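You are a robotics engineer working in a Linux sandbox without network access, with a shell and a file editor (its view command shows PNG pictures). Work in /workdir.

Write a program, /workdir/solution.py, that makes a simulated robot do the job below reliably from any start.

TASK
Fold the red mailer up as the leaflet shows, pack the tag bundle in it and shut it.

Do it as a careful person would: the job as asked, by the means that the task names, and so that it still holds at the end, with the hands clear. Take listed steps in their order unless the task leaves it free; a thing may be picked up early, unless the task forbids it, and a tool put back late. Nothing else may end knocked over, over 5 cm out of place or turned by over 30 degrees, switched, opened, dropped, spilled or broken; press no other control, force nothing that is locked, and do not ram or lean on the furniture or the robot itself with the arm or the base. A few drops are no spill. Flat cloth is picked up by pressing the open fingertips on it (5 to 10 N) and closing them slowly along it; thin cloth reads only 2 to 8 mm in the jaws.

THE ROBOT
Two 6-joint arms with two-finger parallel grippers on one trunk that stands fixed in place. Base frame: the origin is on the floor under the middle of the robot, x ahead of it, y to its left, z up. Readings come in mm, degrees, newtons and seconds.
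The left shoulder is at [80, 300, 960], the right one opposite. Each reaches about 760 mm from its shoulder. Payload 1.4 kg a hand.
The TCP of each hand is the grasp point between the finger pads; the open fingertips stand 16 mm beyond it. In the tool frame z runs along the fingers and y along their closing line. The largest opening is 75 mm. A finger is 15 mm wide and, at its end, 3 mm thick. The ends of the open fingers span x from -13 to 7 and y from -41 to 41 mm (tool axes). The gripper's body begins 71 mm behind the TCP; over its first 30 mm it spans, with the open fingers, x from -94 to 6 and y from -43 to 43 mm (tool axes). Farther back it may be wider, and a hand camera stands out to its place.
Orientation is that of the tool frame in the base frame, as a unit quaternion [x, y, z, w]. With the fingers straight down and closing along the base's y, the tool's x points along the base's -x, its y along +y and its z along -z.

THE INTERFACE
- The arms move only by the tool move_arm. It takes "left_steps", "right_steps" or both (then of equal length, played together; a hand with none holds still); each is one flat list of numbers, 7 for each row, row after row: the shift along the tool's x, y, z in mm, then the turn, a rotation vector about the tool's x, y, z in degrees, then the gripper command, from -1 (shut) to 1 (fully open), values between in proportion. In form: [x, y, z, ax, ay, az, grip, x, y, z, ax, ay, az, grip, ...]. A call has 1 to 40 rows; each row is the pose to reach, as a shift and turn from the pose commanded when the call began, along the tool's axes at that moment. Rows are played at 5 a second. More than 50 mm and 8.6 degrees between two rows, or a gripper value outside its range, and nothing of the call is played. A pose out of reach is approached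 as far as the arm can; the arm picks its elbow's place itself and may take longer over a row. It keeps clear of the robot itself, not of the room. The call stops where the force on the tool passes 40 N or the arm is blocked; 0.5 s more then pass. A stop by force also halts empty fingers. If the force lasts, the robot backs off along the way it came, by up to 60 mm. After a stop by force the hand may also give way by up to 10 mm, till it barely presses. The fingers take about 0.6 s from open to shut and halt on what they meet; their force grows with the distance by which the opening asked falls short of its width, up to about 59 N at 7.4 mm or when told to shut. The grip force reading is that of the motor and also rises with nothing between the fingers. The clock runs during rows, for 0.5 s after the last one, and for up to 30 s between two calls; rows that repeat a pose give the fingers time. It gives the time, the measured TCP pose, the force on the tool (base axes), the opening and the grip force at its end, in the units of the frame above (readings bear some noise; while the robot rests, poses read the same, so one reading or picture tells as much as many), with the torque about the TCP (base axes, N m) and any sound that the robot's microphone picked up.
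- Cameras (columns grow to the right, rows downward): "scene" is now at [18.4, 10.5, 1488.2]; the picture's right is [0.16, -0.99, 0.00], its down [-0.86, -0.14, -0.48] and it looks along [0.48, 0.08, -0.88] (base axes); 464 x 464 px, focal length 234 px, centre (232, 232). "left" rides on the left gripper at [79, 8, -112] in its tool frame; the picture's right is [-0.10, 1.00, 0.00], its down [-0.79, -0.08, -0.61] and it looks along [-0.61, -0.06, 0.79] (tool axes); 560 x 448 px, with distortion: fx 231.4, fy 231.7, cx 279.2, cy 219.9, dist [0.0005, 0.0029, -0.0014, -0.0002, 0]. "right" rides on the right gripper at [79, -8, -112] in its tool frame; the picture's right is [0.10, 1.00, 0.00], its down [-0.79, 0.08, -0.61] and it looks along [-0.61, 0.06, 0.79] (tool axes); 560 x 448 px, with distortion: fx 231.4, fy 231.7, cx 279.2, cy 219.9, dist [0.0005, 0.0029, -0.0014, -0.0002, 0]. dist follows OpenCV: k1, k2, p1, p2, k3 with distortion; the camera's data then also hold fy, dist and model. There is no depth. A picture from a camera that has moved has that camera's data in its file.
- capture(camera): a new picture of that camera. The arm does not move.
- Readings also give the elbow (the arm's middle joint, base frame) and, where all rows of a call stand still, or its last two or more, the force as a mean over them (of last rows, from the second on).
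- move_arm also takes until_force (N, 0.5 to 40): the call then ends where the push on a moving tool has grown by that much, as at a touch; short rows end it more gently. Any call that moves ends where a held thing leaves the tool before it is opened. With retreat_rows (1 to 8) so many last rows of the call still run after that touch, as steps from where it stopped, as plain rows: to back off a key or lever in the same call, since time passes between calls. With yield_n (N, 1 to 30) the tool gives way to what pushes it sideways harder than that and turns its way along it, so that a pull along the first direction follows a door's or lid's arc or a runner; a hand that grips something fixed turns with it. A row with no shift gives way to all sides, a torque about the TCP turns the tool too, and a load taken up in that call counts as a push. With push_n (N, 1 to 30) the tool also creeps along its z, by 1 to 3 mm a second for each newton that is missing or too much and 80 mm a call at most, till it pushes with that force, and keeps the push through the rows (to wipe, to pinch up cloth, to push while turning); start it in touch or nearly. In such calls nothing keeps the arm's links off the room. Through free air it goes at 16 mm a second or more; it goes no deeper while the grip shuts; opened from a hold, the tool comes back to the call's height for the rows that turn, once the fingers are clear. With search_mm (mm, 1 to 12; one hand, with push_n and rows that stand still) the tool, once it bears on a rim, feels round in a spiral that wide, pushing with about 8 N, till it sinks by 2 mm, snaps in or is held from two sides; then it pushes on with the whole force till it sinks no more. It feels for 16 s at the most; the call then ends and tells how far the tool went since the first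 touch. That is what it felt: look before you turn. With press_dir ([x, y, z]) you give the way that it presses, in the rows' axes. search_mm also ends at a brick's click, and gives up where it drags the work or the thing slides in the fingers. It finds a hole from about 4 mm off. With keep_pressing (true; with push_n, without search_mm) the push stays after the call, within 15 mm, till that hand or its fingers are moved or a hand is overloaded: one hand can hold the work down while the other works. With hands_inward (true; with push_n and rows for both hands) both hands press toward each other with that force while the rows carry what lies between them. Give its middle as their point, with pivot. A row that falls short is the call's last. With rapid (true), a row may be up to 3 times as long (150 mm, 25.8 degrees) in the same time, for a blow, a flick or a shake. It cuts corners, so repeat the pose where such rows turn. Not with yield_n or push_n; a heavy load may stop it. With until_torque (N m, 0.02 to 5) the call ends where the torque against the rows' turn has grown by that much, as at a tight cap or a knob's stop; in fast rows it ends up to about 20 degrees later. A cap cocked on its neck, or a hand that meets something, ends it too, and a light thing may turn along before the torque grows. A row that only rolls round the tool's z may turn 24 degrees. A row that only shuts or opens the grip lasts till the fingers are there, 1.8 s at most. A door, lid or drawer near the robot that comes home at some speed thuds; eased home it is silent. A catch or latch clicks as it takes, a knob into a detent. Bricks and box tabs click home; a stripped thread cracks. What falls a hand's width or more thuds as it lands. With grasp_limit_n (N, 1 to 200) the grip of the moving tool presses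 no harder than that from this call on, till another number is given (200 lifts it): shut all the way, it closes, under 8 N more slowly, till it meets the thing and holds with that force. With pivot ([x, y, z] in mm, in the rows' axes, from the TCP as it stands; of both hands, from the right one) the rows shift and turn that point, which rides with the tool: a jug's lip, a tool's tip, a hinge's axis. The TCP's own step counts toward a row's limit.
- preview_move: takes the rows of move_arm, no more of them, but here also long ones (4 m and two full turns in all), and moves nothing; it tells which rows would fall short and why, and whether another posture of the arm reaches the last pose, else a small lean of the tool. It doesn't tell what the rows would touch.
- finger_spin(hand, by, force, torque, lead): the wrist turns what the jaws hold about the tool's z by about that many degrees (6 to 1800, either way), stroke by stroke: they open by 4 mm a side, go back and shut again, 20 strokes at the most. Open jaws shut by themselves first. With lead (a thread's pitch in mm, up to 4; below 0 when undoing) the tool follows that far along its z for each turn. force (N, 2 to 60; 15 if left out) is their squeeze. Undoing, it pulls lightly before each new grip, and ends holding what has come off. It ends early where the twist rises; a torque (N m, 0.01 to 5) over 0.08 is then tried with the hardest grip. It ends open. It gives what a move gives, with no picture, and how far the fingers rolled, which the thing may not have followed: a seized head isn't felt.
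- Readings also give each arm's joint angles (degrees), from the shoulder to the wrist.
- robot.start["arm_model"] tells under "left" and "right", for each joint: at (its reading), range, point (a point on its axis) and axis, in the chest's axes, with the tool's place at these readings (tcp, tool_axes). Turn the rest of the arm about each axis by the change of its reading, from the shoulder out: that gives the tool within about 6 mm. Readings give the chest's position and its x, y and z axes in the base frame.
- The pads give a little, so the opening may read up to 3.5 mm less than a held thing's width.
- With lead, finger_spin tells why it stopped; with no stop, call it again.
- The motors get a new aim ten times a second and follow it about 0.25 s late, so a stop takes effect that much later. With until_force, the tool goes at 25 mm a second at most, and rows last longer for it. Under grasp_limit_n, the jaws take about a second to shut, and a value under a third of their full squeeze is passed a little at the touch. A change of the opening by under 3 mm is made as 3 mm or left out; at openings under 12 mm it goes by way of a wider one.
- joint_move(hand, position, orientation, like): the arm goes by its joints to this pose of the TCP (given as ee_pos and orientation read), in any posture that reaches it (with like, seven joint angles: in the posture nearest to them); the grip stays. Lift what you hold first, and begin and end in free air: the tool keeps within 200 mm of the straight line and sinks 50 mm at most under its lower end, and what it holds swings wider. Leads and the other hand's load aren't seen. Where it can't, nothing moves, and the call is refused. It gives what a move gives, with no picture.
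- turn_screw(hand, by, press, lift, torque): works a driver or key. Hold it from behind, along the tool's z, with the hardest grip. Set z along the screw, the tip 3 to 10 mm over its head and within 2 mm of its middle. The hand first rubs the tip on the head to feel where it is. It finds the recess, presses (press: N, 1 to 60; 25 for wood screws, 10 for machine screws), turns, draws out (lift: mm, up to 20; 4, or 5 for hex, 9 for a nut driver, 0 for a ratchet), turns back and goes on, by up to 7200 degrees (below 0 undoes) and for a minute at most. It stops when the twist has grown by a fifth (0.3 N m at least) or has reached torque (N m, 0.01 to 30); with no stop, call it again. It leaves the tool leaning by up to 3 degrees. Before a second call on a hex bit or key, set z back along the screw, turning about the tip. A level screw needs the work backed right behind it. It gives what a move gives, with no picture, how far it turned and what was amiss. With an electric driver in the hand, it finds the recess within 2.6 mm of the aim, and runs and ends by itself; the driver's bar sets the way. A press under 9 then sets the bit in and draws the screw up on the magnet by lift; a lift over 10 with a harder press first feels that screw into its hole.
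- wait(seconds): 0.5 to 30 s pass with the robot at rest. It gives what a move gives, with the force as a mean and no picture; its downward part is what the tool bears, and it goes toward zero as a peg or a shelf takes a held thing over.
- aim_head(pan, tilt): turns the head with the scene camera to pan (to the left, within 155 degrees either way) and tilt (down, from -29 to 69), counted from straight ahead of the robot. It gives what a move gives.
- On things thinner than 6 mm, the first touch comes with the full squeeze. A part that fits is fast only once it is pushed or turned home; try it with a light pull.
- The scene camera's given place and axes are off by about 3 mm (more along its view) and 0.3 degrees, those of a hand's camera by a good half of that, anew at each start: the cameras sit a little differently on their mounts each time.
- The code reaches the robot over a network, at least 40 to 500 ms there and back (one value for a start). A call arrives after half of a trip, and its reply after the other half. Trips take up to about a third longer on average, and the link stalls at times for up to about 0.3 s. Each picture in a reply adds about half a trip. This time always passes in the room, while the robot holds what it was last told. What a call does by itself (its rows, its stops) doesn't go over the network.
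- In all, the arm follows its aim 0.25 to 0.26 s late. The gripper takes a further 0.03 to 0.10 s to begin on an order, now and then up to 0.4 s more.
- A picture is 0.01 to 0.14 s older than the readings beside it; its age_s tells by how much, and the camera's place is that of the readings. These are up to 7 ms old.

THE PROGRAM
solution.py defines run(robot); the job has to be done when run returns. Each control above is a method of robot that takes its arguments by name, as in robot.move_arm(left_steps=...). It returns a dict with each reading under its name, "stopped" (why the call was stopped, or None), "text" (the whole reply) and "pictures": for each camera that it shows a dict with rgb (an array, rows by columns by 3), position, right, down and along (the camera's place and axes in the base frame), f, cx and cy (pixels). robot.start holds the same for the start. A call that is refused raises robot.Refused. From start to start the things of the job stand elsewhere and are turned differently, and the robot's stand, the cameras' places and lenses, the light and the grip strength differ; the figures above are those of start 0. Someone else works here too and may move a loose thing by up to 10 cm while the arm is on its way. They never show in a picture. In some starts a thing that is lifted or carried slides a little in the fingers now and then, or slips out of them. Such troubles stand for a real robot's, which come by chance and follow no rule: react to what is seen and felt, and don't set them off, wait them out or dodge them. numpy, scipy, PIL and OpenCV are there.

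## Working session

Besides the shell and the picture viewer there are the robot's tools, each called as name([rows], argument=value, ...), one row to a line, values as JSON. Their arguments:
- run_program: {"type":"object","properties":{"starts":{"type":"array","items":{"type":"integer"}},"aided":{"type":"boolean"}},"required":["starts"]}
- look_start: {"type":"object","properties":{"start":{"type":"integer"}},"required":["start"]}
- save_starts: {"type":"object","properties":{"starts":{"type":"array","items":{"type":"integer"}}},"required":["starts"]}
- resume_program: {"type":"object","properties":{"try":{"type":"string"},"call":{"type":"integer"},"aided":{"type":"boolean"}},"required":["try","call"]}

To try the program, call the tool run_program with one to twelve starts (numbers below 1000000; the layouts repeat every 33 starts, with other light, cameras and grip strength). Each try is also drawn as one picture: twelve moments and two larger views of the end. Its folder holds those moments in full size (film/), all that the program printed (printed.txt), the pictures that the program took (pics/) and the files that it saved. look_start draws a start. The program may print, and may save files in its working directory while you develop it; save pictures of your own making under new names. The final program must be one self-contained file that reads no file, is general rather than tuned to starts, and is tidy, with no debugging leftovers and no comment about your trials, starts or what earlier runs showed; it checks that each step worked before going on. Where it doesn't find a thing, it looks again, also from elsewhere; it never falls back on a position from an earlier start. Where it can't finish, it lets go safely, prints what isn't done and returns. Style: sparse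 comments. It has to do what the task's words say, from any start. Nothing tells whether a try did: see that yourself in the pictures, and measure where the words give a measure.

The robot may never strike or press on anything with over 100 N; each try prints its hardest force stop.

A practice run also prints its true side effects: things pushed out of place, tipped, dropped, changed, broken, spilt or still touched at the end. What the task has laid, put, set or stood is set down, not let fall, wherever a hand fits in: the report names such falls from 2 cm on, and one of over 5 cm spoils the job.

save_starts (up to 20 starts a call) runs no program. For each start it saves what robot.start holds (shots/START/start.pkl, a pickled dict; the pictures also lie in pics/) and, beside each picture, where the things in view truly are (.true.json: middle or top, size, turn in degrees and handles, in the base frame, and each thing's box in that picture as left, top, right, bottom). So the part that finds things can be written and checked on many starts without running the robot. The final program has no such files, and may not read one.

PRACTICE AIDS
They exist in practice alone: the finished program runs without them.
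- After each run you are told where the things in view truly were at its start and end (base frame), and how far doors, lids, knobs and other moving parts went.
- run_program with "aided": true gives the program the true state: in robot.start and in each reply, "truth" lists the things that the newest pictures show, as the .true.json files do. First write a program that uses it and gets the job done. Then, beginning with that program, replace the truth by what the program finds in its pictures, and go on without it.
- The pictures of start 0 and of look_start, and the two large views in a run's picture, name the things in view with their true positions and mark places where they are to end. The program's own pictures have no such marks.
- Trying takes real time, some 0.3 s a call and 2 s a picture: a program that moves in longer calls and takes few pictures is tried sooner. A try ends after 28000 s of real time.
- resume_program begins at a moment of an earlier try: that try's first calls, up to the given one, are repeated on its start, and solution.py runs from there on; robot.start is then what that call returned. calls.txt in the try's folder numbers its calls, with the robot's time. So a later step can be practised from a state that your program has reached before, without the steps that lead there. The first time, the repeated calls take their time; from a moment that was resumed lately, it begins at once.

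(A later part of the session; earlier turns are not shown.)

View /workdir/v/a.png

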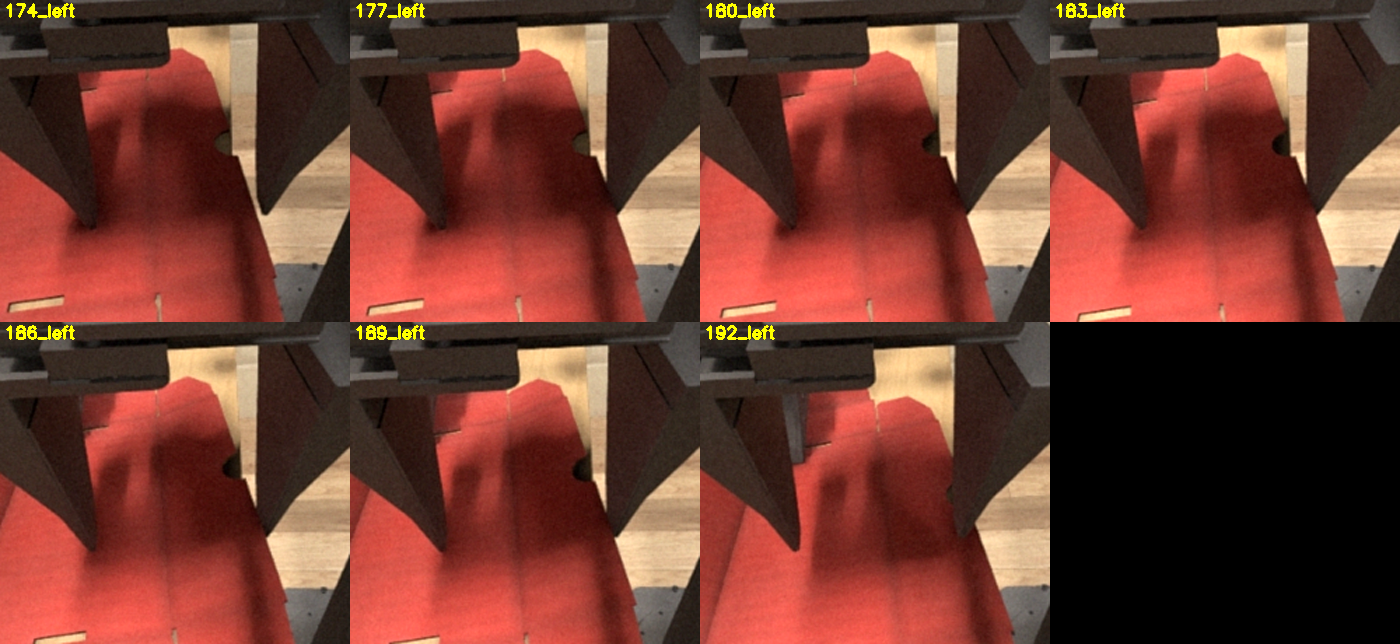

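```bash
cd /workdir && wc -l dev/[a-m]_*.py && grep -n "def " dev/k_job.py && cat dev/x7.py
```

```text
   136 dev/a_kin.py
   141 dev/b_model.py
   268 dev/c_view.py
   153 dev/d_arm.py
    73 dev/e_room.py
   119 dev/f_hands.py
   185 dev/g_eyes.py
   334 dev/h_move.py
   626 dev/k_job.py
    96 dev/m_run.py
  2131 total
13:def moment(kind, angle):
18:def pad(R, toward, width):
23:def side_angles(s, outer, top, inner):
27:def front_push(box, lean, angle, share=1.0):
40:def wall_grip(box, angle, width=SHUT):
45:def side_grip(box, tilt, width=SHUT):
49:def way_to(start, end):
54:    def __init__(self, robot):
58:    def hold(self, hand, work, boxes, spots, force=20, gripping=False):
64:        def options():
71:        def room(aim):
83:    def skis(self, s, tilt=54, turn=0):
88:    def steady(self, s, work, spot=(78, -12), width=24):
99:    def ear_press(self, s, angles, alongs, force=0):
108:    def wall_angles(self):
111:    def raise_walls(self, s):
140:    def release(self, hand):
144:    def pry(self, hand, edge, angles, force):
146:        def pushed(angle, along, down=0, out=0):
157:    def lid_edge(self, chord):
163:    def lid_grip(self, back, bend, width=SHUT, share=0.0, place=None):
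169:    def lift_lid(self):
182:    def pinch_lid(self, back, bend):
188:    def take_lid(self):
193:        def way_in(turn):
203:    def upright(self, place):
207:    def back_wall(self):
227:    def drag_by_lid(self):
251:    def front_room(self, box, lean):
254:    def overhang_place(self):
257:    def bring_to_edge(self):
270:    def front_wall(self):
276:        def push(angle, share=1.0):
296:    def drag_to_bench(self, grip):
301:    def centre_box(self):
307:        def room(grip):
325:    def ear_push(self, s, wall, angle, share=1.0, tilt=38):
334:    def ears(self, s):
359:    def side_lean(self, s, lean, slant=None):
363:    def side_edge(self, s, angle):
368:    def side_push(self, s, outer, over, lean=0, width=SHUT, reach=23, share=1.0):
379:    def lift_side(self, s):
387:    def roll_side(self, s, held, ease):
404:    def press_walls(self, held, hand, wider, aside, force):
408:    def side_pinch(self, s, u, z, width=None, slant=None):
413:    def side_room(self, s, held, slant):
417:    def lock_side(self, s, held):
436:    def tab_shows(self, s):
443:    def side(self, s):
470:    def wing_tilt(self, s, turn):
473:    def wing_grip(self, s, angle, width=SHUT):
477:    def wing_squeeze(self, s, angle, lid=0, behind=0, reach=23):
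485:    def turn_wing(self, s):
496:    def squeeze_wing(self, s, most):
509:    def wing(self, s):
522:    def tuck_grip(self, lid, tuck, width=SHUT):
526:    def tuck_squeeze(self, lid, tuck, tilt=8, behind=0, reach=28, force=0):
535:    def lid_press(self, lid, tilt, width, force):
539:    def fold_tuck(self):
544:        def wide(tilt):
559:    def lid_lift(self, angle):
564:    def reopen_lid(self):
575:    def bend_tuck(self):
595:    def lid(self):
618:    def inspect_lid(self):
USE_TRUTH=False; ONCE=True; PEEK=True; STOP=2
def main(M,S):
    self=M; hand='left'; self.loose.add('front')
    lean = choose(range(16, 5, -1), partial(self.front_room, self.box), 1); print('lean',lean)
    def push(angle, share=1.0): return front_push(self.box, lean, angle, share)
    self.hold('right', [push(a) for a in range(0, 141, 20)] + [wall_grip(self.box, 88)], [self.box.but({'front': a}) for a in (90, 140)], [(40, 22), (55, 10)], 24)
    start = front_push(self.see(), lean, 0, 0).shifted(self.box.way(0, -lean / 2))
    self.travel(hand, start.shifted(self.box.way(0, 12, 30)))
    self.go(hand, start.shifted(UP * 14), start, speed=35); self.peek()
    self.go(hand, push(0), speed=35); self.peek()
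    for rows in ((0,0,2.5,5),(7.5,10),(12.5,15),(17.5,20),(22.5,25,27.5,30)):
        self.play({hand:[push(a) for a in rows]}); self.peek()
```

```bash
cd /workdir && cat dev/k_job.py
```

```text
# ---------------------------------------------------------------- folding

LENGTH = {'front': 157, 'back': 157, 'lid': 145, 'tuck': 137, 'outer': 93, 'top': 87, 'ear': 43, 'wing': 83}
WORKER = {-1: 'left', 1: 'right'}
WALLS = 'front', 'back'
LID_DEPTH = 78  # from the TCP to the crease of the pinched lid
SLANTS = 28, 31, 34, 37  # how far a hand that folds a side wall may lean toward the robot
TUCKED = 122  # far enough for the tuck flap to pass inside the front wall, but it stays springy and holds the lid


def moment(kind, angle):
    """What it takes to fold a crease so far, in N mm."""
    return 0.028 * LENGTH[kind] * np.clip(0.41 * angle + 8, 0, max(angle, 0))


def pad(R, toward, width):
    """The end of the pad of the finger that lies toward a side."""
    return vec(1, np.sign(R[:, 1] @ toward) * width / 2, 16)


def side_angles(s, outer, top, inner):
    return {('outer', s): outer, ('top', s): top, ('inner', s): inner}


def front_push(box, lean, angle, share=1.0):
    """The outer pad on the front wall, at first on its overhanging edge; the tool starts with this lean."""
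    width = np.interp(angle, (0, 40, 90), (75, 70, 30))
    R = frame(box.way(0.1, sin(np.interp(angle, (0, 60), (lean, 10))), -1), box.way(-1, 0))
    if angle < 80:
        depth = np.interp(angle, (30, 70), (lean - 2, 8))
        p, push = box.at(-42, -WALL - 45.5 * cos(angle), 0.8 + 45.5 * sin(angle)) + R[:, 2] * depth, box.way(0, 4)
    else:
        p = box.but({'front': angle}).at(-42, -WALL - 38, 0, 'front')
        push = moment('front', angle) / 38 * box.way(0, sin(angle), cos(angle))
    return Aim(p, R, width, push * share, pad(R, box.way(0, -1), width))


def wall_grip(box, angle, width=SHUT):
    box = box.but({'front': angle})
    return Aim(box.at(-42, -WALL - 22, CARD / 2, 'front'), frame(box.way(0, 1, 0, 'front'), box.way(-1, 0)), width)


def side_grip(box, tilt, width=SHUT):
    return Aim(box.at(-78, -20, 28), frame(box.way(0, sin(tilt), -cos(tilt)), box.way(0, -1)), width)


def way_to(start, end):
    return places_between(start, vec(*end[:2], start[2] + wrap(end[2] - start[2])))


class Folder(Mover):
    def __init__(self, robot):
        super().__init__(robot)
        self.lid_depth, self.slant = LID_DEPTH, SLANTS[0]

    def hold(self, hand, work, boxes, spots, force=20, gripping=False):
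        """Pins the card down on one of these spots, clear of the other hand's work and of the card in all these states."""
        card = np.vstack([raised_points(box) for box in boxes])
        work = work[::max(len(work) // 7, 1)] + work[-1:]
        out = outward(hand, self.box.origin)[0]

        def options():
            for tilt in (30, 20, 42):
                for azimuth in (0, 25, 50, -25, 75):
                    for roll in (0, 45, -45, 90, -90):
                        R = frame(pointing(out - SIGN[hand] * azimuth, tilt), -pointing(out, 90)) @ spin([0, 0, roll])
                        yield from (Aim(self.box.at(u, v, CARD), R, tip=lowest_tip(R)) for u, v in spots)

        def room(aim):
            own = min(self.room(hand, [aim, aim.shifted(-aim.R[:, 2] * 60)], work[-1]), hand_gap(aim, card).min(initial=99) + 6)
            return own if own < 4 else min(own, self.room(OTHER[hand], work, aim, alone=False))

        aim = choose(options(), room)
        if not gripping and self.room(hand, [aim], alone=False) < min(room(aim), 15):
            self.park(OTHER[hand])
        self.travel(hand, aim.shifted(-aim.R[:, 2] * 60))
        self.confirm()
        self.go(hand, aim.shifted(-aim.R[:, 2] * 4), speed=100)
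        self.go(hand, aim.shifted(UP * 2), aim.but(push=-UP * 4), aim.but(push=-UP * force), speed=50)

    def skis(self, s, tilt=54, turn=0):
        """The orientation in which the slopes of both fingers lie level across a side of the box."""
        way = self.box.way(-s * cos(turn), sin(turn))
        return frame(way * sin(tilt) - UP * cos(tilt), way)

    def steady(self, s, work, spot=(78, -12), width=24):
        """Holds the box down by a finished side wall."""
        hand, p = WORKER[s], self.box.at(s * spot[0], spot[1], 48.6)
        aims = (Aim(p, self.skis(s, tilt, turn), width, tip=vec(-15, 0, 6)) for tilt in (44, 50, 55) for turn in (0, -10, -20, 10, -30))
        aim = choose(aims, lambda aim: min(self.room(hand, [aim], work[0]), self.room(OTHER[hand], work, aim, alone=False) - 4), 14)
        starts = aim.shifted(UP * 30), aim.shifted(UP * 5 - 28 * aim.R[:, 2])
        self.travel(hand, choose(starts, lambda start: hand_gap(start, self.things()).min(), 10, -np.inf))
        self.confirm()
        self.go(hand, aim.shifted(UP * 3), *[aim.but(push=-UP * force) for force in (7, 7, 11, 17)], speed=50)
        self.see()

    def ear_press(self, s, angles, alongs, force=0):
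        """The fingers on the top edges of a side's ears, so far along them, with the walls at these angles."""
        box = self.box.but(dict(zip(WALLS, angles)))
        front, back = (box.at(s * (EAR + along), k * (WALL + 54.3 - 0.6 * along), 0.8, (wall + ' ear', s))
                       for wall, k, along in zip(WALLS, (-1, 1), alongs))
        _, span, rise = (back - front) @ box.R
        R = spin(box.way(np.degrees(np.arctan2(rise, max(span, 50))), 0)) @ self.skis(s)
        return Aim((front + back) / 2, R, max(span - 11, SHUT), -UP * force, vec(-21, 0, 0))

    def wall_angles(self):
        return vec(*(self.box.angles[wall] for wall in WALLS))

    def raise_walls(self, s):
        """Draws the front and back walls upright by the ears of one side, and holds them so."""
        hand, press, drift = WORKER[s], partial(self.ear_press, s), 0
        for _ in range(5):
            angles = self.wall_angles()
            aside = np.interp(angles.min(), (50, 66), (-0.5, 1.5)) - drift
            options = (vec(a + aside, a - aside) for a in np.arange(26, 36, 0.5))
            alongs = choose(options, lambda option: OPEN - press(angles, option).width, 0, -np.inf)
            self.travel(hand, press(angles, alongs).shifted(UP * 30))
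            self.confirm()
            self.go(hand, press(angles, alongs).shifted(UP * 3), *[press(angles, alongs, force) for force in (7, 7, 14, 14)], speed=50)
            for goal, force in ((72, 18), (90, 18), (91, 18)):
                ends = np.maximum(angles, goal)
                self.play({hand: [press(a, alongs, force) for a in np.linspace(angles, ends, int((ends - angles).max() / 5) + 2)[1:]]})
                box, tool = self.see(dict(zip(WALLS, ends))), self.arms[hand].actual(vec(-21, 0, 0))
                angles = self.wall_angles()
                touches = (tool.p + box.way(0, k * (tool.width + 11) / 2) for k in (-1, 1))
                alongs = vec(*(s * box.local(p, (wall + ' ear', s))[0] - EAR for wall, p in zip(WALLS, touches)))
                print('    alongs', alongs, self.box.local(tool.p), tool.width)  #D
                if angles.min() > 85 or alongs.max() > 40:
                    break
            if angles.min() > 85 and alongs.max() < 33:
                return
            # the fingers have slid along the ears; the walls now rest steeper, which gives a better hold
            drift += np.clip((box.local(tool.p)[1] - 0.8) / 2, -2, 2)
            self.let_go(hand)
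            self.see({'front': 66, 'back': 64})
        raise Trouble("the front and back walls don't come upright")

    def release(self, hand):
        self.let_go(hand)
        self.park(hand, OTHER[hand])

    def pry(self, hand, edge, angles, force):
        """Lifts a flat flap by the friction of a pad on its cut edge; gives the way off it."""
        def pushed(angle, along, down=0, out=0):
            aim, inward = edge(angle)
            return aim.shifted(-inward * out, push=inward * along - UP * down)
        self.travel(hand, pushed(0, 0, out=4).shifted(UP * 30))
        self.go(hand, pushed(0, 0, out=4).shifted(UP * 3), speed=80)
        touch = (0, 1, 4), (0, 5, 4), (0, 5, 4), (3, 5, 2), (6, 4), (6, 4), (force(0) + 1, 2.5), (force(0), 1)
        self.play({hand: [pushed(0, *x) for x in touch] + [pushed(a, force(a)) for a in angles]})
        return pushed(angles[-1], 0), pushed(angles[-1] * 0.8, 0, out=22)

    # ------------------------------------------------------------ back wall

    def lid_edge(self, chord):
        box = self.box
        R, r = frame(box.way(0, -sin(4), -cos(4)), box.way(-1, 0)), TIP - WALL - min(chord, 45) ** 2 / 400
        return (Aim(box.at(0, WALL + r * cos(chord), r * sin(chord) + 0.2), R, 70, tip=pad(R, box.way(0, 1), 70)),
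                box.way(0, -cos(chord), -sin(chord)))

    def lid_grip(self, back, bend, width=SHUT, share=0.0, place=None):
        box = Mailer(self.box.place if place is None else place, {'back': back, 'lid': bend})
        force = share * (moment('back', back) + moment('lid', -bend)) / (LID - WALL)
        return Aim(box.at(0, LID, CARD / 2, 'lid'), frame(box.way(0, -1, 0, 'lid'), box.way(-1, 0)), width,
                   force * box.way(0, 0, 1, 'back'), vec(1, 0, self.lid_depth))

    def lift_lid(self):
        hand = 'left'
        # a first lift leaves the edge just off the table, where the pad gets below it
        self.go(hand, *self.pry(hand, self.lid_edge, np.arange(1, 20, 2), lambda a: 7), speed=60)
        for _ in range(5):
            self.pry(hand, self.lid_edge, np.r_[1:30:2, 31:65:3], lambda a: np.interp(a, (15, 40, 55), (4, 2, 1)))
            self.go(hand, self.lid_edge(0)[0].but(p=self.box.at(0, 84, 98), push=self.box.way(0, -1.5)), speed=70)
            back = self.see({'back': 33, 'lid': 59}, {'back': 0, 'lid': 0}).angles['back']
            if back > 15:
                return self.pinch_lid(back, 88 - back)
            self.box = self.box.but({'back': 0, 'lid': 0})
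        raise Trouble("the lid doesn't lift")

    def pinch_lid(self, back, bend):
        self.lid_depth = LID_DEPTH
        self.go('left', self.lid_grip(back, bend, 30), *[self.lid_grip(back, bend)] * 4, speed=60, grasp_limit_n=40)
        crease, tool = self.see({'back': back, 'lid': bend}).at(0, LID, CARD / 2, 'lid'), self.arms['left'].actual()
        self.lid_depth = (crease - tool.tcp()) @ tool.R[:, 2]

    def take_lid(self):
        """Takes the raised lid between the fingers, coming from its side."""
        self.lid_depth, back = LID_DEPTH, self.box.angles['back']
        rest, bend = self.box.angles['lid'], self.upright(self.box.place) - back

        def way_in(turn):
            wide = self.lid_grip(back, turn, OPEN)
            wide = wide.shifted(self.box.but({'lid': turn}).way(0, 0, np.clip(95 * sin(rest - turn), -45, 45), 'lid'))
            return [wide.shifted(self.box.way(-150, 0)), wide]
        aside, wide = choose(map(way_in, np.arange(max(rest, bend - 20), bend + 25, 5)), partial(self.room, 'left'), 5)
        self.travel('left', aside)
        self.confirm()
        self.go('left', wide, speed=90)
        self.pinch_lid(back, bend)

    def upright(self, place):
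        """The angle at which the left arm can hold the lid with the blank at a place."""
        return choose(range(82, 120, 4), lambda back: self.arms['left'].joints(self.lid_grip(back, 0, place=place).shifted(UP * 4))[1], 8)

    def back_wall(self):
        grip, flat = self.lid_grip, self.box.at(0, TIP, 0, 'tuck')[2] < TABLE + 60
        if flat:
            self.box = Mailer(self.box.place)
            self.bring_blank()
        self.loose |= {'back', 'lid'}
        self.hold('right', [self.lid_edge(0)[0], self.lid_edge(40)[0], *(grip(*x, share=1) for x in ((42, 45), (90, 0), (140, -45)))],
                  [self.box.but({'back': 140, 'lid': -45})], [(0, -18), (15, -18)])
        self.see()
        self.lift_lid() if flat else self.take_lid()
        self.go('left', *[grip(*x, share=1) for x in ((42, 45), (55, 32), (72, 16), (90, 0)) if x[0] > self.box.angles['back']], speed=60)
        self.go('left', *[grip(*x, share=1) for x in ((110, -20), (125, -35), (140, -45))], speed=70)
        self.peek()  #D
        self.go('left', grip(120, -30, share=0.5), grip(100, -15), grip(82, 0), speed=70)
        self.see({'back': 82, 'lid': 0})
        self.go('left', grip(82, 0).shifted(UP * 4))
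        self.let_go('right')
        self.park('right')
        self.drag_by_lid()

    def drag_by_lid(self):
        """Takes the blank to where its front wall sticks out over the table's edge."""
        goal = self.overhang_place()
        path = way_to(self.box.place, goal)
        backs = np.maximum.accumulate([self.upright(place) for place in path])
        back, aim = backs[-1], goal
        self.go('left', *[self.lid_grip(a, 0, place=place).shifted(UP * 4) for a, place in zip(backs, path)], speed=100)
        self.box = self.box.but({'back': back, 'lid': 0})
        for _ in range(2):
            self.box = self.box.at_place(goal)
            miss = (Mailer(goal).at(-42, -RIM) - self.see().at(-42, -RIM))[0]
            if not 1.5 < abs(miss) < 25:
                break
            aim = aim + (miss, 0, 0)
            self.go('left', self.lid_grip(back, 0, place=aim).shifted(UP * 4), speed=50)
        box, wide = self.box, self.lid_grip(back, 0, OPEN, place=aim)
        self.hold('right', [self.arms['left'].aim, wide], [box], [(104, 0), (150, 0)], 12, gripping=True)
        self.go('left', wide, wide.shifted(box.way(-150, 0)), speed=100)
        self.box = box.but({'back': 72, 'lid': -12})
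        self.let_go('right')
        self.park()

    # ------------------------------------------------------------ front wall

    def front_room(self, box, lean):
        return self.room('left', [front_push(box, lean, 0, 0).shifted(box.way(0, -lean / 2))])

    def overhang_place(self):
        return choose((self.edge_place + (x, 0, 0) for x in range(14)), lambda place: self.front_room(Mailer(place), 8), 2, -np.inf)

    def bring_to_edge(self):
        """Shoves the blank, if need be, to where a finger gets below the edge of its front wall."""
        lag = 0
        for _ in range(8):
            self.park()
            overhang = self.table.front - self.box.at(-42, -RIM)[0]
            if 4 < overhang < 35 and abs(wrap(self.box.place[2] + 85)) < 18 and self.front_room(self.box, 6) > 0:
                return
            path = way_to(self.box.place, self.overhang_place() + (lag, 0, 0))
            self.shove(path)
            lag = np.clip(path[-1][0] - self.box.place[0], -8, 8)
        raise Trouble("the front wall doesn't stick out over the table's edge")

    def front_wall(self):
        hand = 'left'
        self.bring_to_edge()
        self.loose.add('front')
        lean = choose(range(16, 5, -1), partial(self.front_room, self.box), 1)

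        def push(angle, share=1.0):
            return front_push(self.box, lean, angle, share)
        self.hold('right', [push(a) for a in range(0, 141, 20)] + [wall_grip(self.box, 88)],
                  [self.box.but({'front': a}) for a in (90, 140)], [(40, 22), (55, 10)], 24)
        start = front_push(self.see(), lean, 0, 0).shifted(self.box.way(0, -lean / 2))
< truncated lines 281-368 >
...1.0):
        """One finger on the inner wall, which is turned by over against the outer wall."""
        box = self.box
        bent = box.but(side_angles(s, outer, over / 2, over / 2))
        p, R = bent.at(s * (INNER + reach), -6, 0, ('inner', s)), self.side_lean(s, lean)
        arms = [box.local(p) - box.local(bent.at(s * u, 0, 0.8, on)) for u, on in ((SIDE, 'bottom'), (130, ('top', s)))]
        force = np.linalg.solve([(-a[2], s * a[0]) for a in arms], [moment('outer', outer), moment('top', over / 2)])
        force *= share * min(1, 4.5 / max(np.linalg.norm(force), 1e-6))
        tip = pad(R, box.way(-s, 0), width + np.interp(outer + over, (170, 200), (5.6, 0))) + (5, 0, 0)
        return Aim(p, R, width, box.way(s * force[0], 0, force[1]), tip)

    def lift_side(self, s):
        for _ in range(6):
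            if self.box.at(s * END, 0, 0, ('inner', s))[2] > TABLE + 11 or self.box.angles['outer', s] > 30:
                return
            self.go(WORKER[s], *self.pry(WORKER[s], partial(self.side_edge, s), np.arange(4, 77, 6), lambda a: 4), speed=60)
            self.see(side_angles(s, 0, 17, 3), side_angles(s, 0, 0, 0))
        raise Trouble("a side doesn't lift")

    def roll_side(self, s, held, ease):
        hand, way, push = WORKER[s], self.box.way, partial(self.side_push, s)
        if self.box.angles['outer', s] < 75:
            under = push(0, 25, 50, share=0)
            self.travel(hand, under.shifted(way(s * 45, 0, 25)))
            self.go(hand, under.shifted(way(s * 30, 0)), under, push(10, 42, 50, share=0.5), push(35, 50, 45), push(50, 54, 35),
                    push(65, 60, 22, 25), push(80, 66, 10, 45), push(90, 75, 0, 56, 30), speed=45)
        else:
            self.travel(hand, push(90, 75, 0, 56, 30, 0).shifted(UP * 20))
        if 'front' in self.loose:
            # walls that lean in would prop the top strip
            front, back = (self.box.angles[wall] for wall in WALLS)
            over = np.clip(max(front, back) - 88, 0, 3) + ease
            self.press_walls(held, OTHER[hand], 1.6 * over, np.clip((back - front) / 2, -3, 3), 17 - 2.5 * over)
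        self.go(hand, *[push(*x, 32) for x in ((88, 105, -5, 56), (88, 130, -12, 54), (90, 152, -20, 42))], speed=45)
        self.peek()  #D

    def press_walls(self, held, hand, wider, aside, force):
        self.go(hand, *[held.but(width=max(held.width + wider, SHUT), push=self.box.way(0, aside, -force))] * 3, speed=30)
        self.peek()  #D

    def side_pinch(self, s, u, z, width=None, slant=None):
        """One finger at this place on the inner wall, the other on the outer wall's top edge."""
        R, gap = self.side_lean(s, -20, slant), (SIDE + CARD / 2 - u) * cos(20) + (48.6 - z) * sin(20)
        return Aim(self.box.at(s * u, -6, z), R, gap if width is None else width, tip=pad(R, self.box.way(-s, 0), gap) + (5, 0, 0))

    def side_room(self, s, held, slant):
        pinches = [self.side_pinch(s, u, z, slant=slant) for u, z in ((62, 19), (75, 8))]
        return self.room(WORKER[s], pinches, held.but(push=-UP * 8), alone=False)

    def lock_side(self, s, held):
        """Pinches the doubled wall and slides down it till the tab drops into its slot; whether it has."""
        hand, pinch = WORKER[s], partial(self.side_pinch, s)
        self.heard, shut = '', pinch(75.2, 22.5, SHUT)
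        self.go(hand, pinch(62, 19), pinch(62, 19), speed=40)
        self.go(hand, pinch(68, 20.5, SHUT), *[shut] * 4, grasp_limit_n=30)
        self.peek()  #D
        for squeeze, down in ((5, 12), (18, 21)):
            if 'click' not in self.heard:
                self.go(hand, shut, shut, shut.shifted(-UP * down), speed=15, grasp_limit_n=squeeze)
                self.peek()  #D
            # it only takes while the front and back walls are square
            for press in ((0, 0, 17), (-3, 0, 20), (-3, 4, 20), (-3, -4, 20), (6, 0, 9), (0, 0, 14), (-7, 0, 23)):
                if 'click' not in self.heard and 'front' in self.loose:
                    self.press_walls(held, OTHER[hand], *press)
        self.go(hand, shut.shifted(-UP * 5), *[shut.shifted(-UP * 5, width=34)] * 3, grasp_limit_n=200)
        self.go(hand, shut.shifted(UP * 35, width=34), shut.shifted(self.box.way(s * 25, 0, 60), width=34), speed=90)
        return 'click' in self.heard

    def tab_shows(self, s):
        """Whether the holding hand's camera sees a side's white tab out of its slot."""
        view = self.look(WORKER[-s])
        sweep = np.array([self.box.at(s * u, v, z) for u, z in ((72, 3), (48, 3), (28, 30), (36, 40)) for v in (-7, 7)])
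        green = view.rgb[..., 1][view.paint([sweep]) > view.hidden]
        return len(green) < 100 or (green > 1.7 * np.median(green) + 30).sum() > 6

    def side(self, s):
        self.centre_box()
        self.loose |= set(side_angles(s, 0, 0, 0))
        push, self.slant = partial(self.side_push, s), SLANTS[0]
        if 'front' in self.loose:
            self.raise_walls(-s)
        else:
            self.steady(-s, [self.side_edge(s, 76)[0], push(90, 75, 0, 56, 30), push(90, 152, -20, 42, 32), push(90, 180, -20, 12, 25)])
        held = self.arms[WORKER[-s]].aim
        self.slant = choose(SLANTS, partial(self.side_room, s, held), 14, -np.inf)
        print('    slant', self.slant, round(self.side_room(s, held, self.slant)))  #D
        done = dict.fromkeys([*side_angles(s, 0, 0, 0), ('front ear', s), ('back ear', s), *WALLS], 90)
        self.lift_side(s)
        for ease in (0, 1, -1):
            self.roll_side(s, held, ease)
            self.box = self.box.but(done)
            if not self.lock_side(s, held):
                self.press_walls(held, WORKER[-s], 0, 0, 17)
                tab = self.tab_shows(s)
                if self.confirm({}, side_angles(s, 88, 55, 85), side_angles(s, 60, 50, 60)).angles['outer', s] < 84 or tab:
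                    continue
            self.box, self.loose = self.box.but(done), self.loose - set(done)
            return self.release(WORKER[-s])
        raise Trouble("a side wall's tab doesn't go into its slot")

    # ------------------------------------------------------------ lid

    def wing_tilt(self, s, turn):
        return self.box.R @ spin([0, 0, -s * turn]) @ frame((-s * sin(50), 0, -cos(50)), (s, 0, 0))

    def wing_grip(self, s, angle, width=SHUT):
        p = self.box.but({'lid': 0, ('wing', s): angle}).at(s * (WING + 16), LID + 48, CARD / 2, ('wing', s))
        return Aim(p, self.wing_tilt(s, angle), width, tip=vec(-5, 0, 16))

    def wing_squeeze(self, s, angle, lid=0, behind=0, reach=23):
        """The front finger on the wing, the other one behind the lid."""
        box = self.box.but({'lid': 0})
        p, R = box.but({('wing', s): angle, 'lid': lid}).at(s * (WING + reach), LID + 52, 0, ('wing', s)), self.wing_tilt(s, 0)
        width = box.local(p, 'lid')[2] + behind
        tip = pad(R, box.way(0, -1), width + np.interp(angle, (70, 110), (5.6, 0))) - (6, 0, 0)
        return Aim(p, R, width, box.way(-s * np.interp(angle, (60, 100, 140), (0, 3.5, 0)), 0), tip)

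    def turn_wing(self, s):
        hand, grip, way = WORKER[s], partial(self.wing_grip, s), self.box.way
        start = grip(0, 60).shifted(way(0, 8))
        self.travel(hand, start.shifted(way(s * 45, 0, 15)))
        self.go(hand, start, grip(0, 30), *[grip(0)] * 3, speed=80, grasp_limit_n=25)
        self.play({hand: [grip(a) for a in np.linspace(5, 116, 23)]})
        self.pause(6)
        self.play({hand: [grip(a) for a in np.linspace(109, 66, 7)] + [grip(66, 16)] * 2})
        self.go(hand, grip(66, 16).shifted(way(s * 22, -30, 10)), speed=80)
        self.go(hand, self.wing_squeeze(s, 60, 0, 40).shifted(way(s * 45, -6, 5)))

    def squeeze_wing(self, s, most):
        hand, squeeze, way = WORKER[s], partial(self.wing_squeeze, s), self.box.way
        first, lid = min(self.box.angles['wing', s], 70), self.box.angles['lid']
        start = squeeze(first, lid, 40, 27)
        self.travel(hand, start.shifted(way(s * 45, -6, 5)))
        self.go(hand, start.shifted(way(s * 12, 0)), speed=80)
        self.go(hand, squeeze(80, lid, 40, 26), squeeze(95, lid / 2 - 4, 38, 24), squeeze(115, -13, 36), squeeze(128, -8, 15),
                squeeze(142), squeeze(most), squeeze(most), speed=45, grasp_limit_n=25)
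        self.pause(4)
        self.peek()  #D
        loose = squeeze(most).about(POINT).but(width=62).shifted(way(0, -17))
        self.go(hand, loose, loose.shifted(way(s * 75, 0, 15)), speed=60)

    def wing(self, s):
        name, grip = ('wing', s), partial(self.wing_grip, s)
        self.centre_box()
        self.loose.add(name)
        self.steady(-s, [grip(0), grip(60), grip(115), self.wing_squeeze(s, 165)])
        for most in (159, 159, 164, 169, 174):
            self.turn_wing(s) if self.box.angles[name] < 40 else self.squeeze_wing(s, most)
            # a wing that stands out more would jam on the side wall
            if self.see(*({name: a, 'lid': -3} for a in (88, 62, 0))).angles[name] > 84.5:
                self.loose.remove(name)
                return self.release(WORKER[-s])
        raise Trouble("a wing doesn't stay folded")

    def tuck_grip(self, lid, tuck, width=SHUT):
        box = self.box.but({'lid': lid, 'tuck': tuck})
        return Aim(box.at(-25, TUCK + 12, CARD / 2, 'tuck'), frame(box.way(0, -1, 0, 'tuck'), box.way(-1, 0)), width)

    def tuck_squeeze(self, lid, tuck, tilt=8, behind=0, reach=28, force=0):
        """One finger on the tuck flap, the other behind or on the lid."""
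        box = self.box.but({'lid': lid, 'tuck': tuck})
        lean = np.interp(self.bench_place[0], (410, 480), (16, 25))
        p, R = box.at(-12, TUCK + reach, 0, 'tuck'), box.R @ spin([tilt, 0, 0]) @ frame((sin(lean), 0, -cos(lean)), (-1, 0, 0))
        width = box.local(p, 'lid')[2] / cos(lid - tilt) + behind
        tip = pad(R, box.way(0, -1), width + np.interp(tuck + lid - tilt, (70, 110), (5.6, 0))) + (6, 0, 0)
        return Aim(p, R, width, unit(box.at(-12, LID, 0, 'lid') - p) * force, tip)

    def lid_press(self, lid, tilt, width, force):
        p, R = self.box.but({'lid': lid}).at(-12, TUCK - 26, 0, 'lid'), self.tuck_squeeze(lid, 90, tilt).R
        return Aim(p, R, width, -UP * force, pad(R, self.box.way(0, 1), width) + (6, 0, 0))

    def fold_tuck(self):
        """Creases the tuck flap; whether it has."""
        hand, grip, box = 'left', self.tuck_grip, self.box
        tilts, out = np.clip(box.angles['tuck'] - 10, 8, 45) + np.arange(0, 25, 6), box.way(0, 45, 0, 'tuck')

        def wide(tilt):
            return grip(0, tilt, 70).but(p=box.at(-25, TUCK + 12, CARD / 2, 'tuck'))
        tilt = choose(tilts, lambda tilt: self.room(hand, [wide(tilt).shifted(out)]), 4)
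        self.travel(hand, wide(tilt).shifted(out))
        self.go(hand, wide(tilt), grip(4, tilt, 30), *[grip(4, tilt)] * 3, speed=80, grasp_limit_n=25)
        self.play({hand: [grip(4 - 30 * t, tilt + (108 - tilt) * t) for t in np.linspace(0.05, 1, 22)]})
        self.pause(6)
        held = self.arms[hand].width > CARD / 2
        self.play({hand: [grip(-26 + 28 * t, 108 - 47 * t) for t in np.linspace(0.12, 1, 8)] + [grip(2, 61, 24)] * 2})
        self.go(hand, grip(2, 61, 24).shifted(-grip(2, 61).R[:, 2] * 40), speed=80)
        self.see({'lid': -4, 'tuck': 60}, {'lid': -8})
        if held:
            self.box = self.box.but({'tuck': 61})
        return self.box.angles['tuck'] > 35

    def lid_lift(self, angle):
        """The shut fingers below the lid, so far round its crease."""
        radius = np.interp(angle, (0, 84), (80, 98))
        return Aim(self.box.at(-42, WALL - radius * sin(angle), 47 + radius * cos(angle)), self.tuck_squeeze(0, 90, 43).R)

    def reopen_lid(self):
        sweep = [self.lid_lift(a) for a in np.arange(min(self.box.angles['lid'] + 35, 84), -18, -7)]
        self.steady(1, sweep[::2], (82, -42), SHUT)
        self.travel('left', sweep[0].shifted(self.box.way(0, -35, 10)))
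        self.go('left', *sweep, speed=50)
        self.pause(3)
        self.let_go('left')
        self.see(*({'lid': -3, 'tuck': a} for a in (45, 20, 0)))
        self.let_go('right')
        self.park()

    def bend_tuck(self):
        """Takes the tuck flap and the upright lid between the fingers, and bends the flap in."""
        hand, grip, squeeze = 'left', self.tuck_grip, self.tuck_squeeze
        self.steady(1, [grip(4, 8), grip(-11, 58), grip(-26, 108), squeeze(15, 64, 0, 25), squeeze(0, 165)], (78, -31), 12)
        if not any(self.fold_tuck() for _ in range(2)):
            raise Trouble("the tuck flap doesn't fold")
        start = squeeze(self.box.angles['lid'] - 3, 58, 8, 25, 31)
        self.travel(hand, start.shifted(self.box.way(0, 8, 20)))
        self.go(hand, start.shifted(self.box.way(0, 4, 4)), squeeze(8, 60, 4, 25, 31, 0.5), squeeze(16, 68, -2, 20, 30, 1),
                squeeze(20, 80, -8, 15, force=2), squeeze(22, 95, -8, 10, force=3), squeeze(22, 106, -8, 8, force=4),
                speed=45, grasp_limit_n=40)
        # the opening that clamps the flap at the right angle depends on where the finger has landed on it
        crease, arm = self.see({'lid': 22, 'tuck': 104}).at(-12, TUCK, CARD / 2, 'lid'), self.arms[hand]
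        reach = np.clip(np.linalg.norm((arm.actual(arm.aim.tip).p - crease) @ self.box.R[:, 1:]), 16, 35)
        print('    reach', round(reach, 1))  #D
        self.go(hand, *[squeeze(24, TUCKED, -8, reach=reach, force=2)] * 4, speed=45)
        self.peek()  #D
        self.let_go('right')
        return reach

    def lid(self):
        hand, press = 'left', self.lid_press
        self.loose |= {'lid', 'tuck'}
        if self.box.angles['lid'] < 68:
            self.centre_box()
            if self.box.angles['lid'] > 12:
                self.reopen_lid()
            reach = self.bend_tuck()
            self.play({hand: [self.tuck_squeeze(a, TUCKED, a - 32, reach=reach) for a in range(27, 76, 4)]})
            self.peek()  #D
            self.go(hand, press(75, 25, 42, 2), speed=45)
        else:
            self.travel(hand, press(50, 5, 52, 0))
        self.go(hand, press(78, 5, 52, 3), speed=45)
        self.go(hand, press(89, 0, 56, 5), press(93, 0, 56, 10), press(93, 0, 56, 10), speed=30)
        self.peek()  #D
        self.box = self.box.but({'lid': 91, 'tuck': 88})
        self.park('right')
        # a crease that is held for a while springs back less
        self.pause(8)
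        self.let_go(hand, 110)
        self.inspect_lid()

    def inspect_lid(self):
        """Looks at the lid from above, then from the side."""
        outcomes = [{'lid': lid, 'tuck': tuck} for lid, tuck in ((90, 88), (72, 75), (50, 60), (15, 60))]
        box = self.see(*outcomes, place=(15, 15, 8))
        self.park()
        self.travel('right', self.wing_squeeze(1, 60, 0, 40).but(p=box.at(150, 0, 75)))
        if self.see(*outcomes).angles['lid'] > 84:
            self.loose -= {'lid', 'tuck'}
        self.park('right')
```

```bash
cd /workdir && sed -n 268,372p dev/k_job.py; cat dev/m_run.py
```

```text
        raise Trouble("the front wall doesn't stick out over the table's edge")

    def front_wall(self):
        hand = 'left'
        self.bring_to_edge()
        self.loose.add('front')
        lean = choose(range(16, 5, -1), partial(self.front_room, self.box), 1)

        def push(angle, share=1.0):
            return front_push(self.box, lean, angle, share)
        self.hold('right', [push(a) for a in range(0, 141, 20)] + [wall_grip(self.box, 88)],
                  [self.box.but({'front': a}) for a in (90, 140)], [(40, 22), (55, 10)], 24)
        start = front_push(self.see(), lean, 0, 0).shifted(self.box.way(0, -lean / 2))
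        self.travel(hand, start.shifted(self.box.way(0, 12, 30)))
        self.go(hand, start.shifted(UP * 14), start, push(0), speed=35)
        self.play({hand: [push(a) for a in np.r_[0, 0:40:2.5]]})
        self.peek()  #D
        self.play({hand: [push(a) for a in range(40, 141, 5)] + [push(a, 0) for a in range(135, 80, -10)]})
        if self.see({'front': 80}, {'front': 0}).angles['front'] < 50:
            raise Trouble("the front wall doesn't lift")
        self.go(hand, wall_grip(self.box, 88, 30), *[wall_grip(self.box, 88)] * 3, speed=60, grasp_limit_n=30)
        self.let_go('right')
        self.park('right')
        self.drag_to_bench(partial(wall_grip, angle=88))
        self.box = self.box.but({'front': 74})
        self.go(hand, wall_grip(self.box, 74), *[wall_grip(self.box, 74, 30)] * 2, speed=60)
        self.release(hand)

    def drag_to_bench(self, grip):
        """Takes the box, which the left hand holds, to where the hands have room."""
        self.go('left', *[grip(Mailer(place)) for place in way_to(self.box.place, self.bench_place)], speed=80)
        self.box = self.box.at_place(self.bench_place)

    def centre_box(self):
        """Brings the box back to its place if it has got away from it."""
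        miss = self.box.place - self.bench_place
        if np.abs(miss[:2]).max() < 25 and abs(wrap(miss[2])) < 10:
            return

        def room(grip):
            return self.room('left', [grip(self.box)], card=card_points(self.box, only=['lid', 'tuck', ('wing', -1)]))
        grip = partial(wall_grip, angle=self.box.angles['front'])
        if self.box.angles['outer', -1] > 80:
            grip = choose((partial(side_grip, tilt=tilt) for tilt in (25, 35, 45, 15)), room, least=-np.inf)
            if room(grip) < 0:
                return
        wide = grip(self.box, width=26)
        self.travel('left', wide.shifted(-60 * wide.R[:, 2]))
        self.confirm()
        self.go('left', wide, *[grip(self.box)] * 3, speed=60, grasp_limit_n=30)
        self.drag_to_bench(grip)
        self.go('left', *[grip(self.box, width=26)] * 3)
        self.release('left')
        self.see(place=(12, 12, 10))

    # ------------------------------------------------------------ ears

    def ear_push(self, s, wall, angle, share=1.0, tilt=38):
        box, name, t = self.box, (wall + ' ear', s), 1 if wall == 'back' else -1
        bent = box.but({name: angle, wall: np.interp(angle, (0, 110, 160), (box.angles[wall], 58, 45))})
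        p, turn = bent.at(s * (EAR + 29), t * (WALL + 15), -4, name), np.interp(angle, (0, 90, 160), (-10, 0, 35))
        p += bent.way(0, t, 0, wall) * max(TABLE + 9 - p[2], 0) / sin(bent.angles[wall])
        tilt = np.interp(angle, (10, 50), (tilt, 38))
        R = facing(WORKER[s], p, box.way(-s * cos(turn) * sin(tilt), t * sin(turn) * sin(38), -cos(tilt)), box.way(-s, 0))
        return Aim(p, R, SHUT, share * moment('ear', angle) / 29 * bent.way(0, 0, 1, name), vec(1, 0, 16))

    def ears(self, s):
        hand = WORKER[s]
        self.centre_box()
        work = [self.ear_push(s, wall, a) for wall in WALLS for a in (-25, 60, 110, 160)]
        self.hold(OTHER[hand], work, [self.box], [(-s * 10, 0), (-s * 25, 0)])
        self.see()
        for wall in WALLS:
            things = self.bundle.points()
            pushes = (partial(self.ear_push, s, wall, tilt=tilt) for tilt in (38, 33, 29))
            name, push = (wall + ' ear', s), choose(pushes, lambda push: hand_gap(push(-27), things).min(), 7, -np.inf)
            self.loose.add(name)
            for dwell in (10, 25, 40):
                first = self.box.angles[name] - 25
                if first > 60:
                    break
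                self.travel(hand, push(first, 0).shifted(-40 * push(first).R[:, 2]))
                self.go(hand, push(first, 0), speed=70)
                over = [push(a) for a in np.arange(first + 10, 162, 9)] + [push(162)] * dwell
                self.play({hand: over + [push(a, 0) for a in range(150, 60, -14)]})
                self.let_go(hand, 50)
                self.see({name: 88, wall: 55}, {})
        self.release(OTHER[hand])

    # ------------------------------------------------------------ side walls

    def side_lean(self, s, lean, slant=None):
        slant = np.interp(lean, (-20, 0), (slant or self.slant, SLANTS[0]))
        return self.box.R @ spin([0, s * lean, 0]) @ spin([slant, 0, 0]) @ frame(-UP, (0, -1, 0))

    def side_edge(self, s, angle):
        box, R = self.box, self.side_lean(s, 4)
        return (Aim(box.at(s * (131 + 47 * cos(angle)), -22, 47 * sin(angle) + 0.2), R, 40, tip=pad(R, box.way(s, 0), 40) + (6, 0, 0)),
                box.way(-s * cos(angle), 0, -sin(angle)))

    def side_push(self, s, outer, over, lean=0, width=SHUT, reach=23, share=1.0):
        """One finger on the inner wall, which is turned by over against the outer wall."""
        box = self.box
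        bent = box.but(side_angles(s, outer, over / 2, over / 2))
        p, R = bent.at(s * (INNER + reach), -6, 0, ('inner', s)), self.side_lean(s, lean)


# ---------------------------------------------------------------- the job

class Job(Folder):
    def __init__(self, robot):
        super().__init__(robot)
        self.ready = self.packed = False

    def prepare(self):
        self.survey()
        self.calibrate(3)
        self.clear_bundle()
        self.bring_blank()
        self.calibrate(5)
        self.clear_bundle()
        self.ready = True

    def pack(self):
        self.centre_box()
        for _ in range(4):
            self.find_bundle()
            inside, beside = (Bundle((*self.box.at(u, v)[:2], self.box.place[2])) for u, v in ((0, 2), (172, -15)))
            if self.carry_bundle(inside):
                break
            if self.bundle.gap(beside.origin[None]) < -20 and abs(sin(self.bundle.place[2] - beside.place[2])) < 0.2:
                raise Trouble("the right arm doesn't reach into the box")
            if not self.carry_bundle(beside):
                self.drag_bundle(beside.origin)
            self.park()
        self.park()
        self.see()
        u, v, _ = self.box.local(self.find_bundle().origin)
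        self.packed = abs(u) < 13 and abs(v) < 18

    def settled(self, name):
        return name not in self.loose and self.box.angles[name] > 75

    def steps(self):
        """Each step's name and action, what the creases may look like if it breaks off, and whether it is done."""
        def folded(*names, least=62):
            return lambda: all(self.box.angles[name] > least for name in names)

        def states(names, *options):
            return [dict(zip(names, angles)) for angles in options]
        yield 'finding the things', self.prepare, [], lambda: self.ready
        yield 'back wall', self.back_wall, states(('back', 'lid'), (), (70, -10), (25, 25), (0, 0)), folded('back', least=55)
        yield 'front wall', self.front_wall, states(('front',), (), (72,), (35,), (0,)), folded('front', least=55)
        for s in (-1, 1):
            ears = [(wall + ' ear', s) for wall in WALLS]
            yield f'{WORKER[s]} ears', partial(self.ears, s), states(ears, (), (88, 88), (88, 0), (0, 0)), folded(*ears)
        for s in (1, -1):
            outcomes = states([*side_angles(s, 0, 0, 0), *WALLS], (48, 50, 40, 68, 65), (0, 17, 3, 66, 64), (0, 0, 0, 55, 50))
            yield f'{WORKER[s]} side wall', partial(self.side, s), outcomes, partial(self.settled, ('inner', s))
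        yield 'packing the tag bundle', self.pack, [], lambda: self.packed
        for s in (1, -1):
            yield f'{WORKER[s]} wing', partial(self.wing, s), states([('wing', s)], (), (62,), (0,)), partial(self.settled, ('wing', s))
        yield 'shutting the lid', self.lid, states(('lid', 'tuck'), (), (91, 88), (50, 55), (-8, 50)), partial(self.settled, 'lid')

    def attempt(self, action, outcomes, done):
        for _ in range(4):
            try:
                action()
                if outcomes and 'tuck' not in self.loose:
                    self.see()
            except Trouble as trouble:
                print('Trouble:', trouble)
                self.troubled()  #D
                self.free_hands()
                with suppress(Trouble):
                    if outcomes:
                        self.see(*({name: outcome[name] for name in self.loose & set(outcome)} for outcome in outcomes))
            if done():
                return True
        return False

    def work(self):
        """Does the steps in their order; gives the names of those that are left."""
        steps = list(self.steps())
        for k, (name, *step) in enumerate(steps):
            if self.skipped(k, name): continue  #D
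            try:
                if self.attempt(*step):
                    continue
            except Exception as error:
                print('Error:', repr(error))
                self.crashed()  #D
            with suppress(Exception):
                self.free_hands()
            return [name for name, *_ in steps[k:]]
        return []


def run(robot):
    left = Job(robot).work()
    print('Not done: ' + ', '.join(left) if left else 'The mailer is packed and shut.')
```

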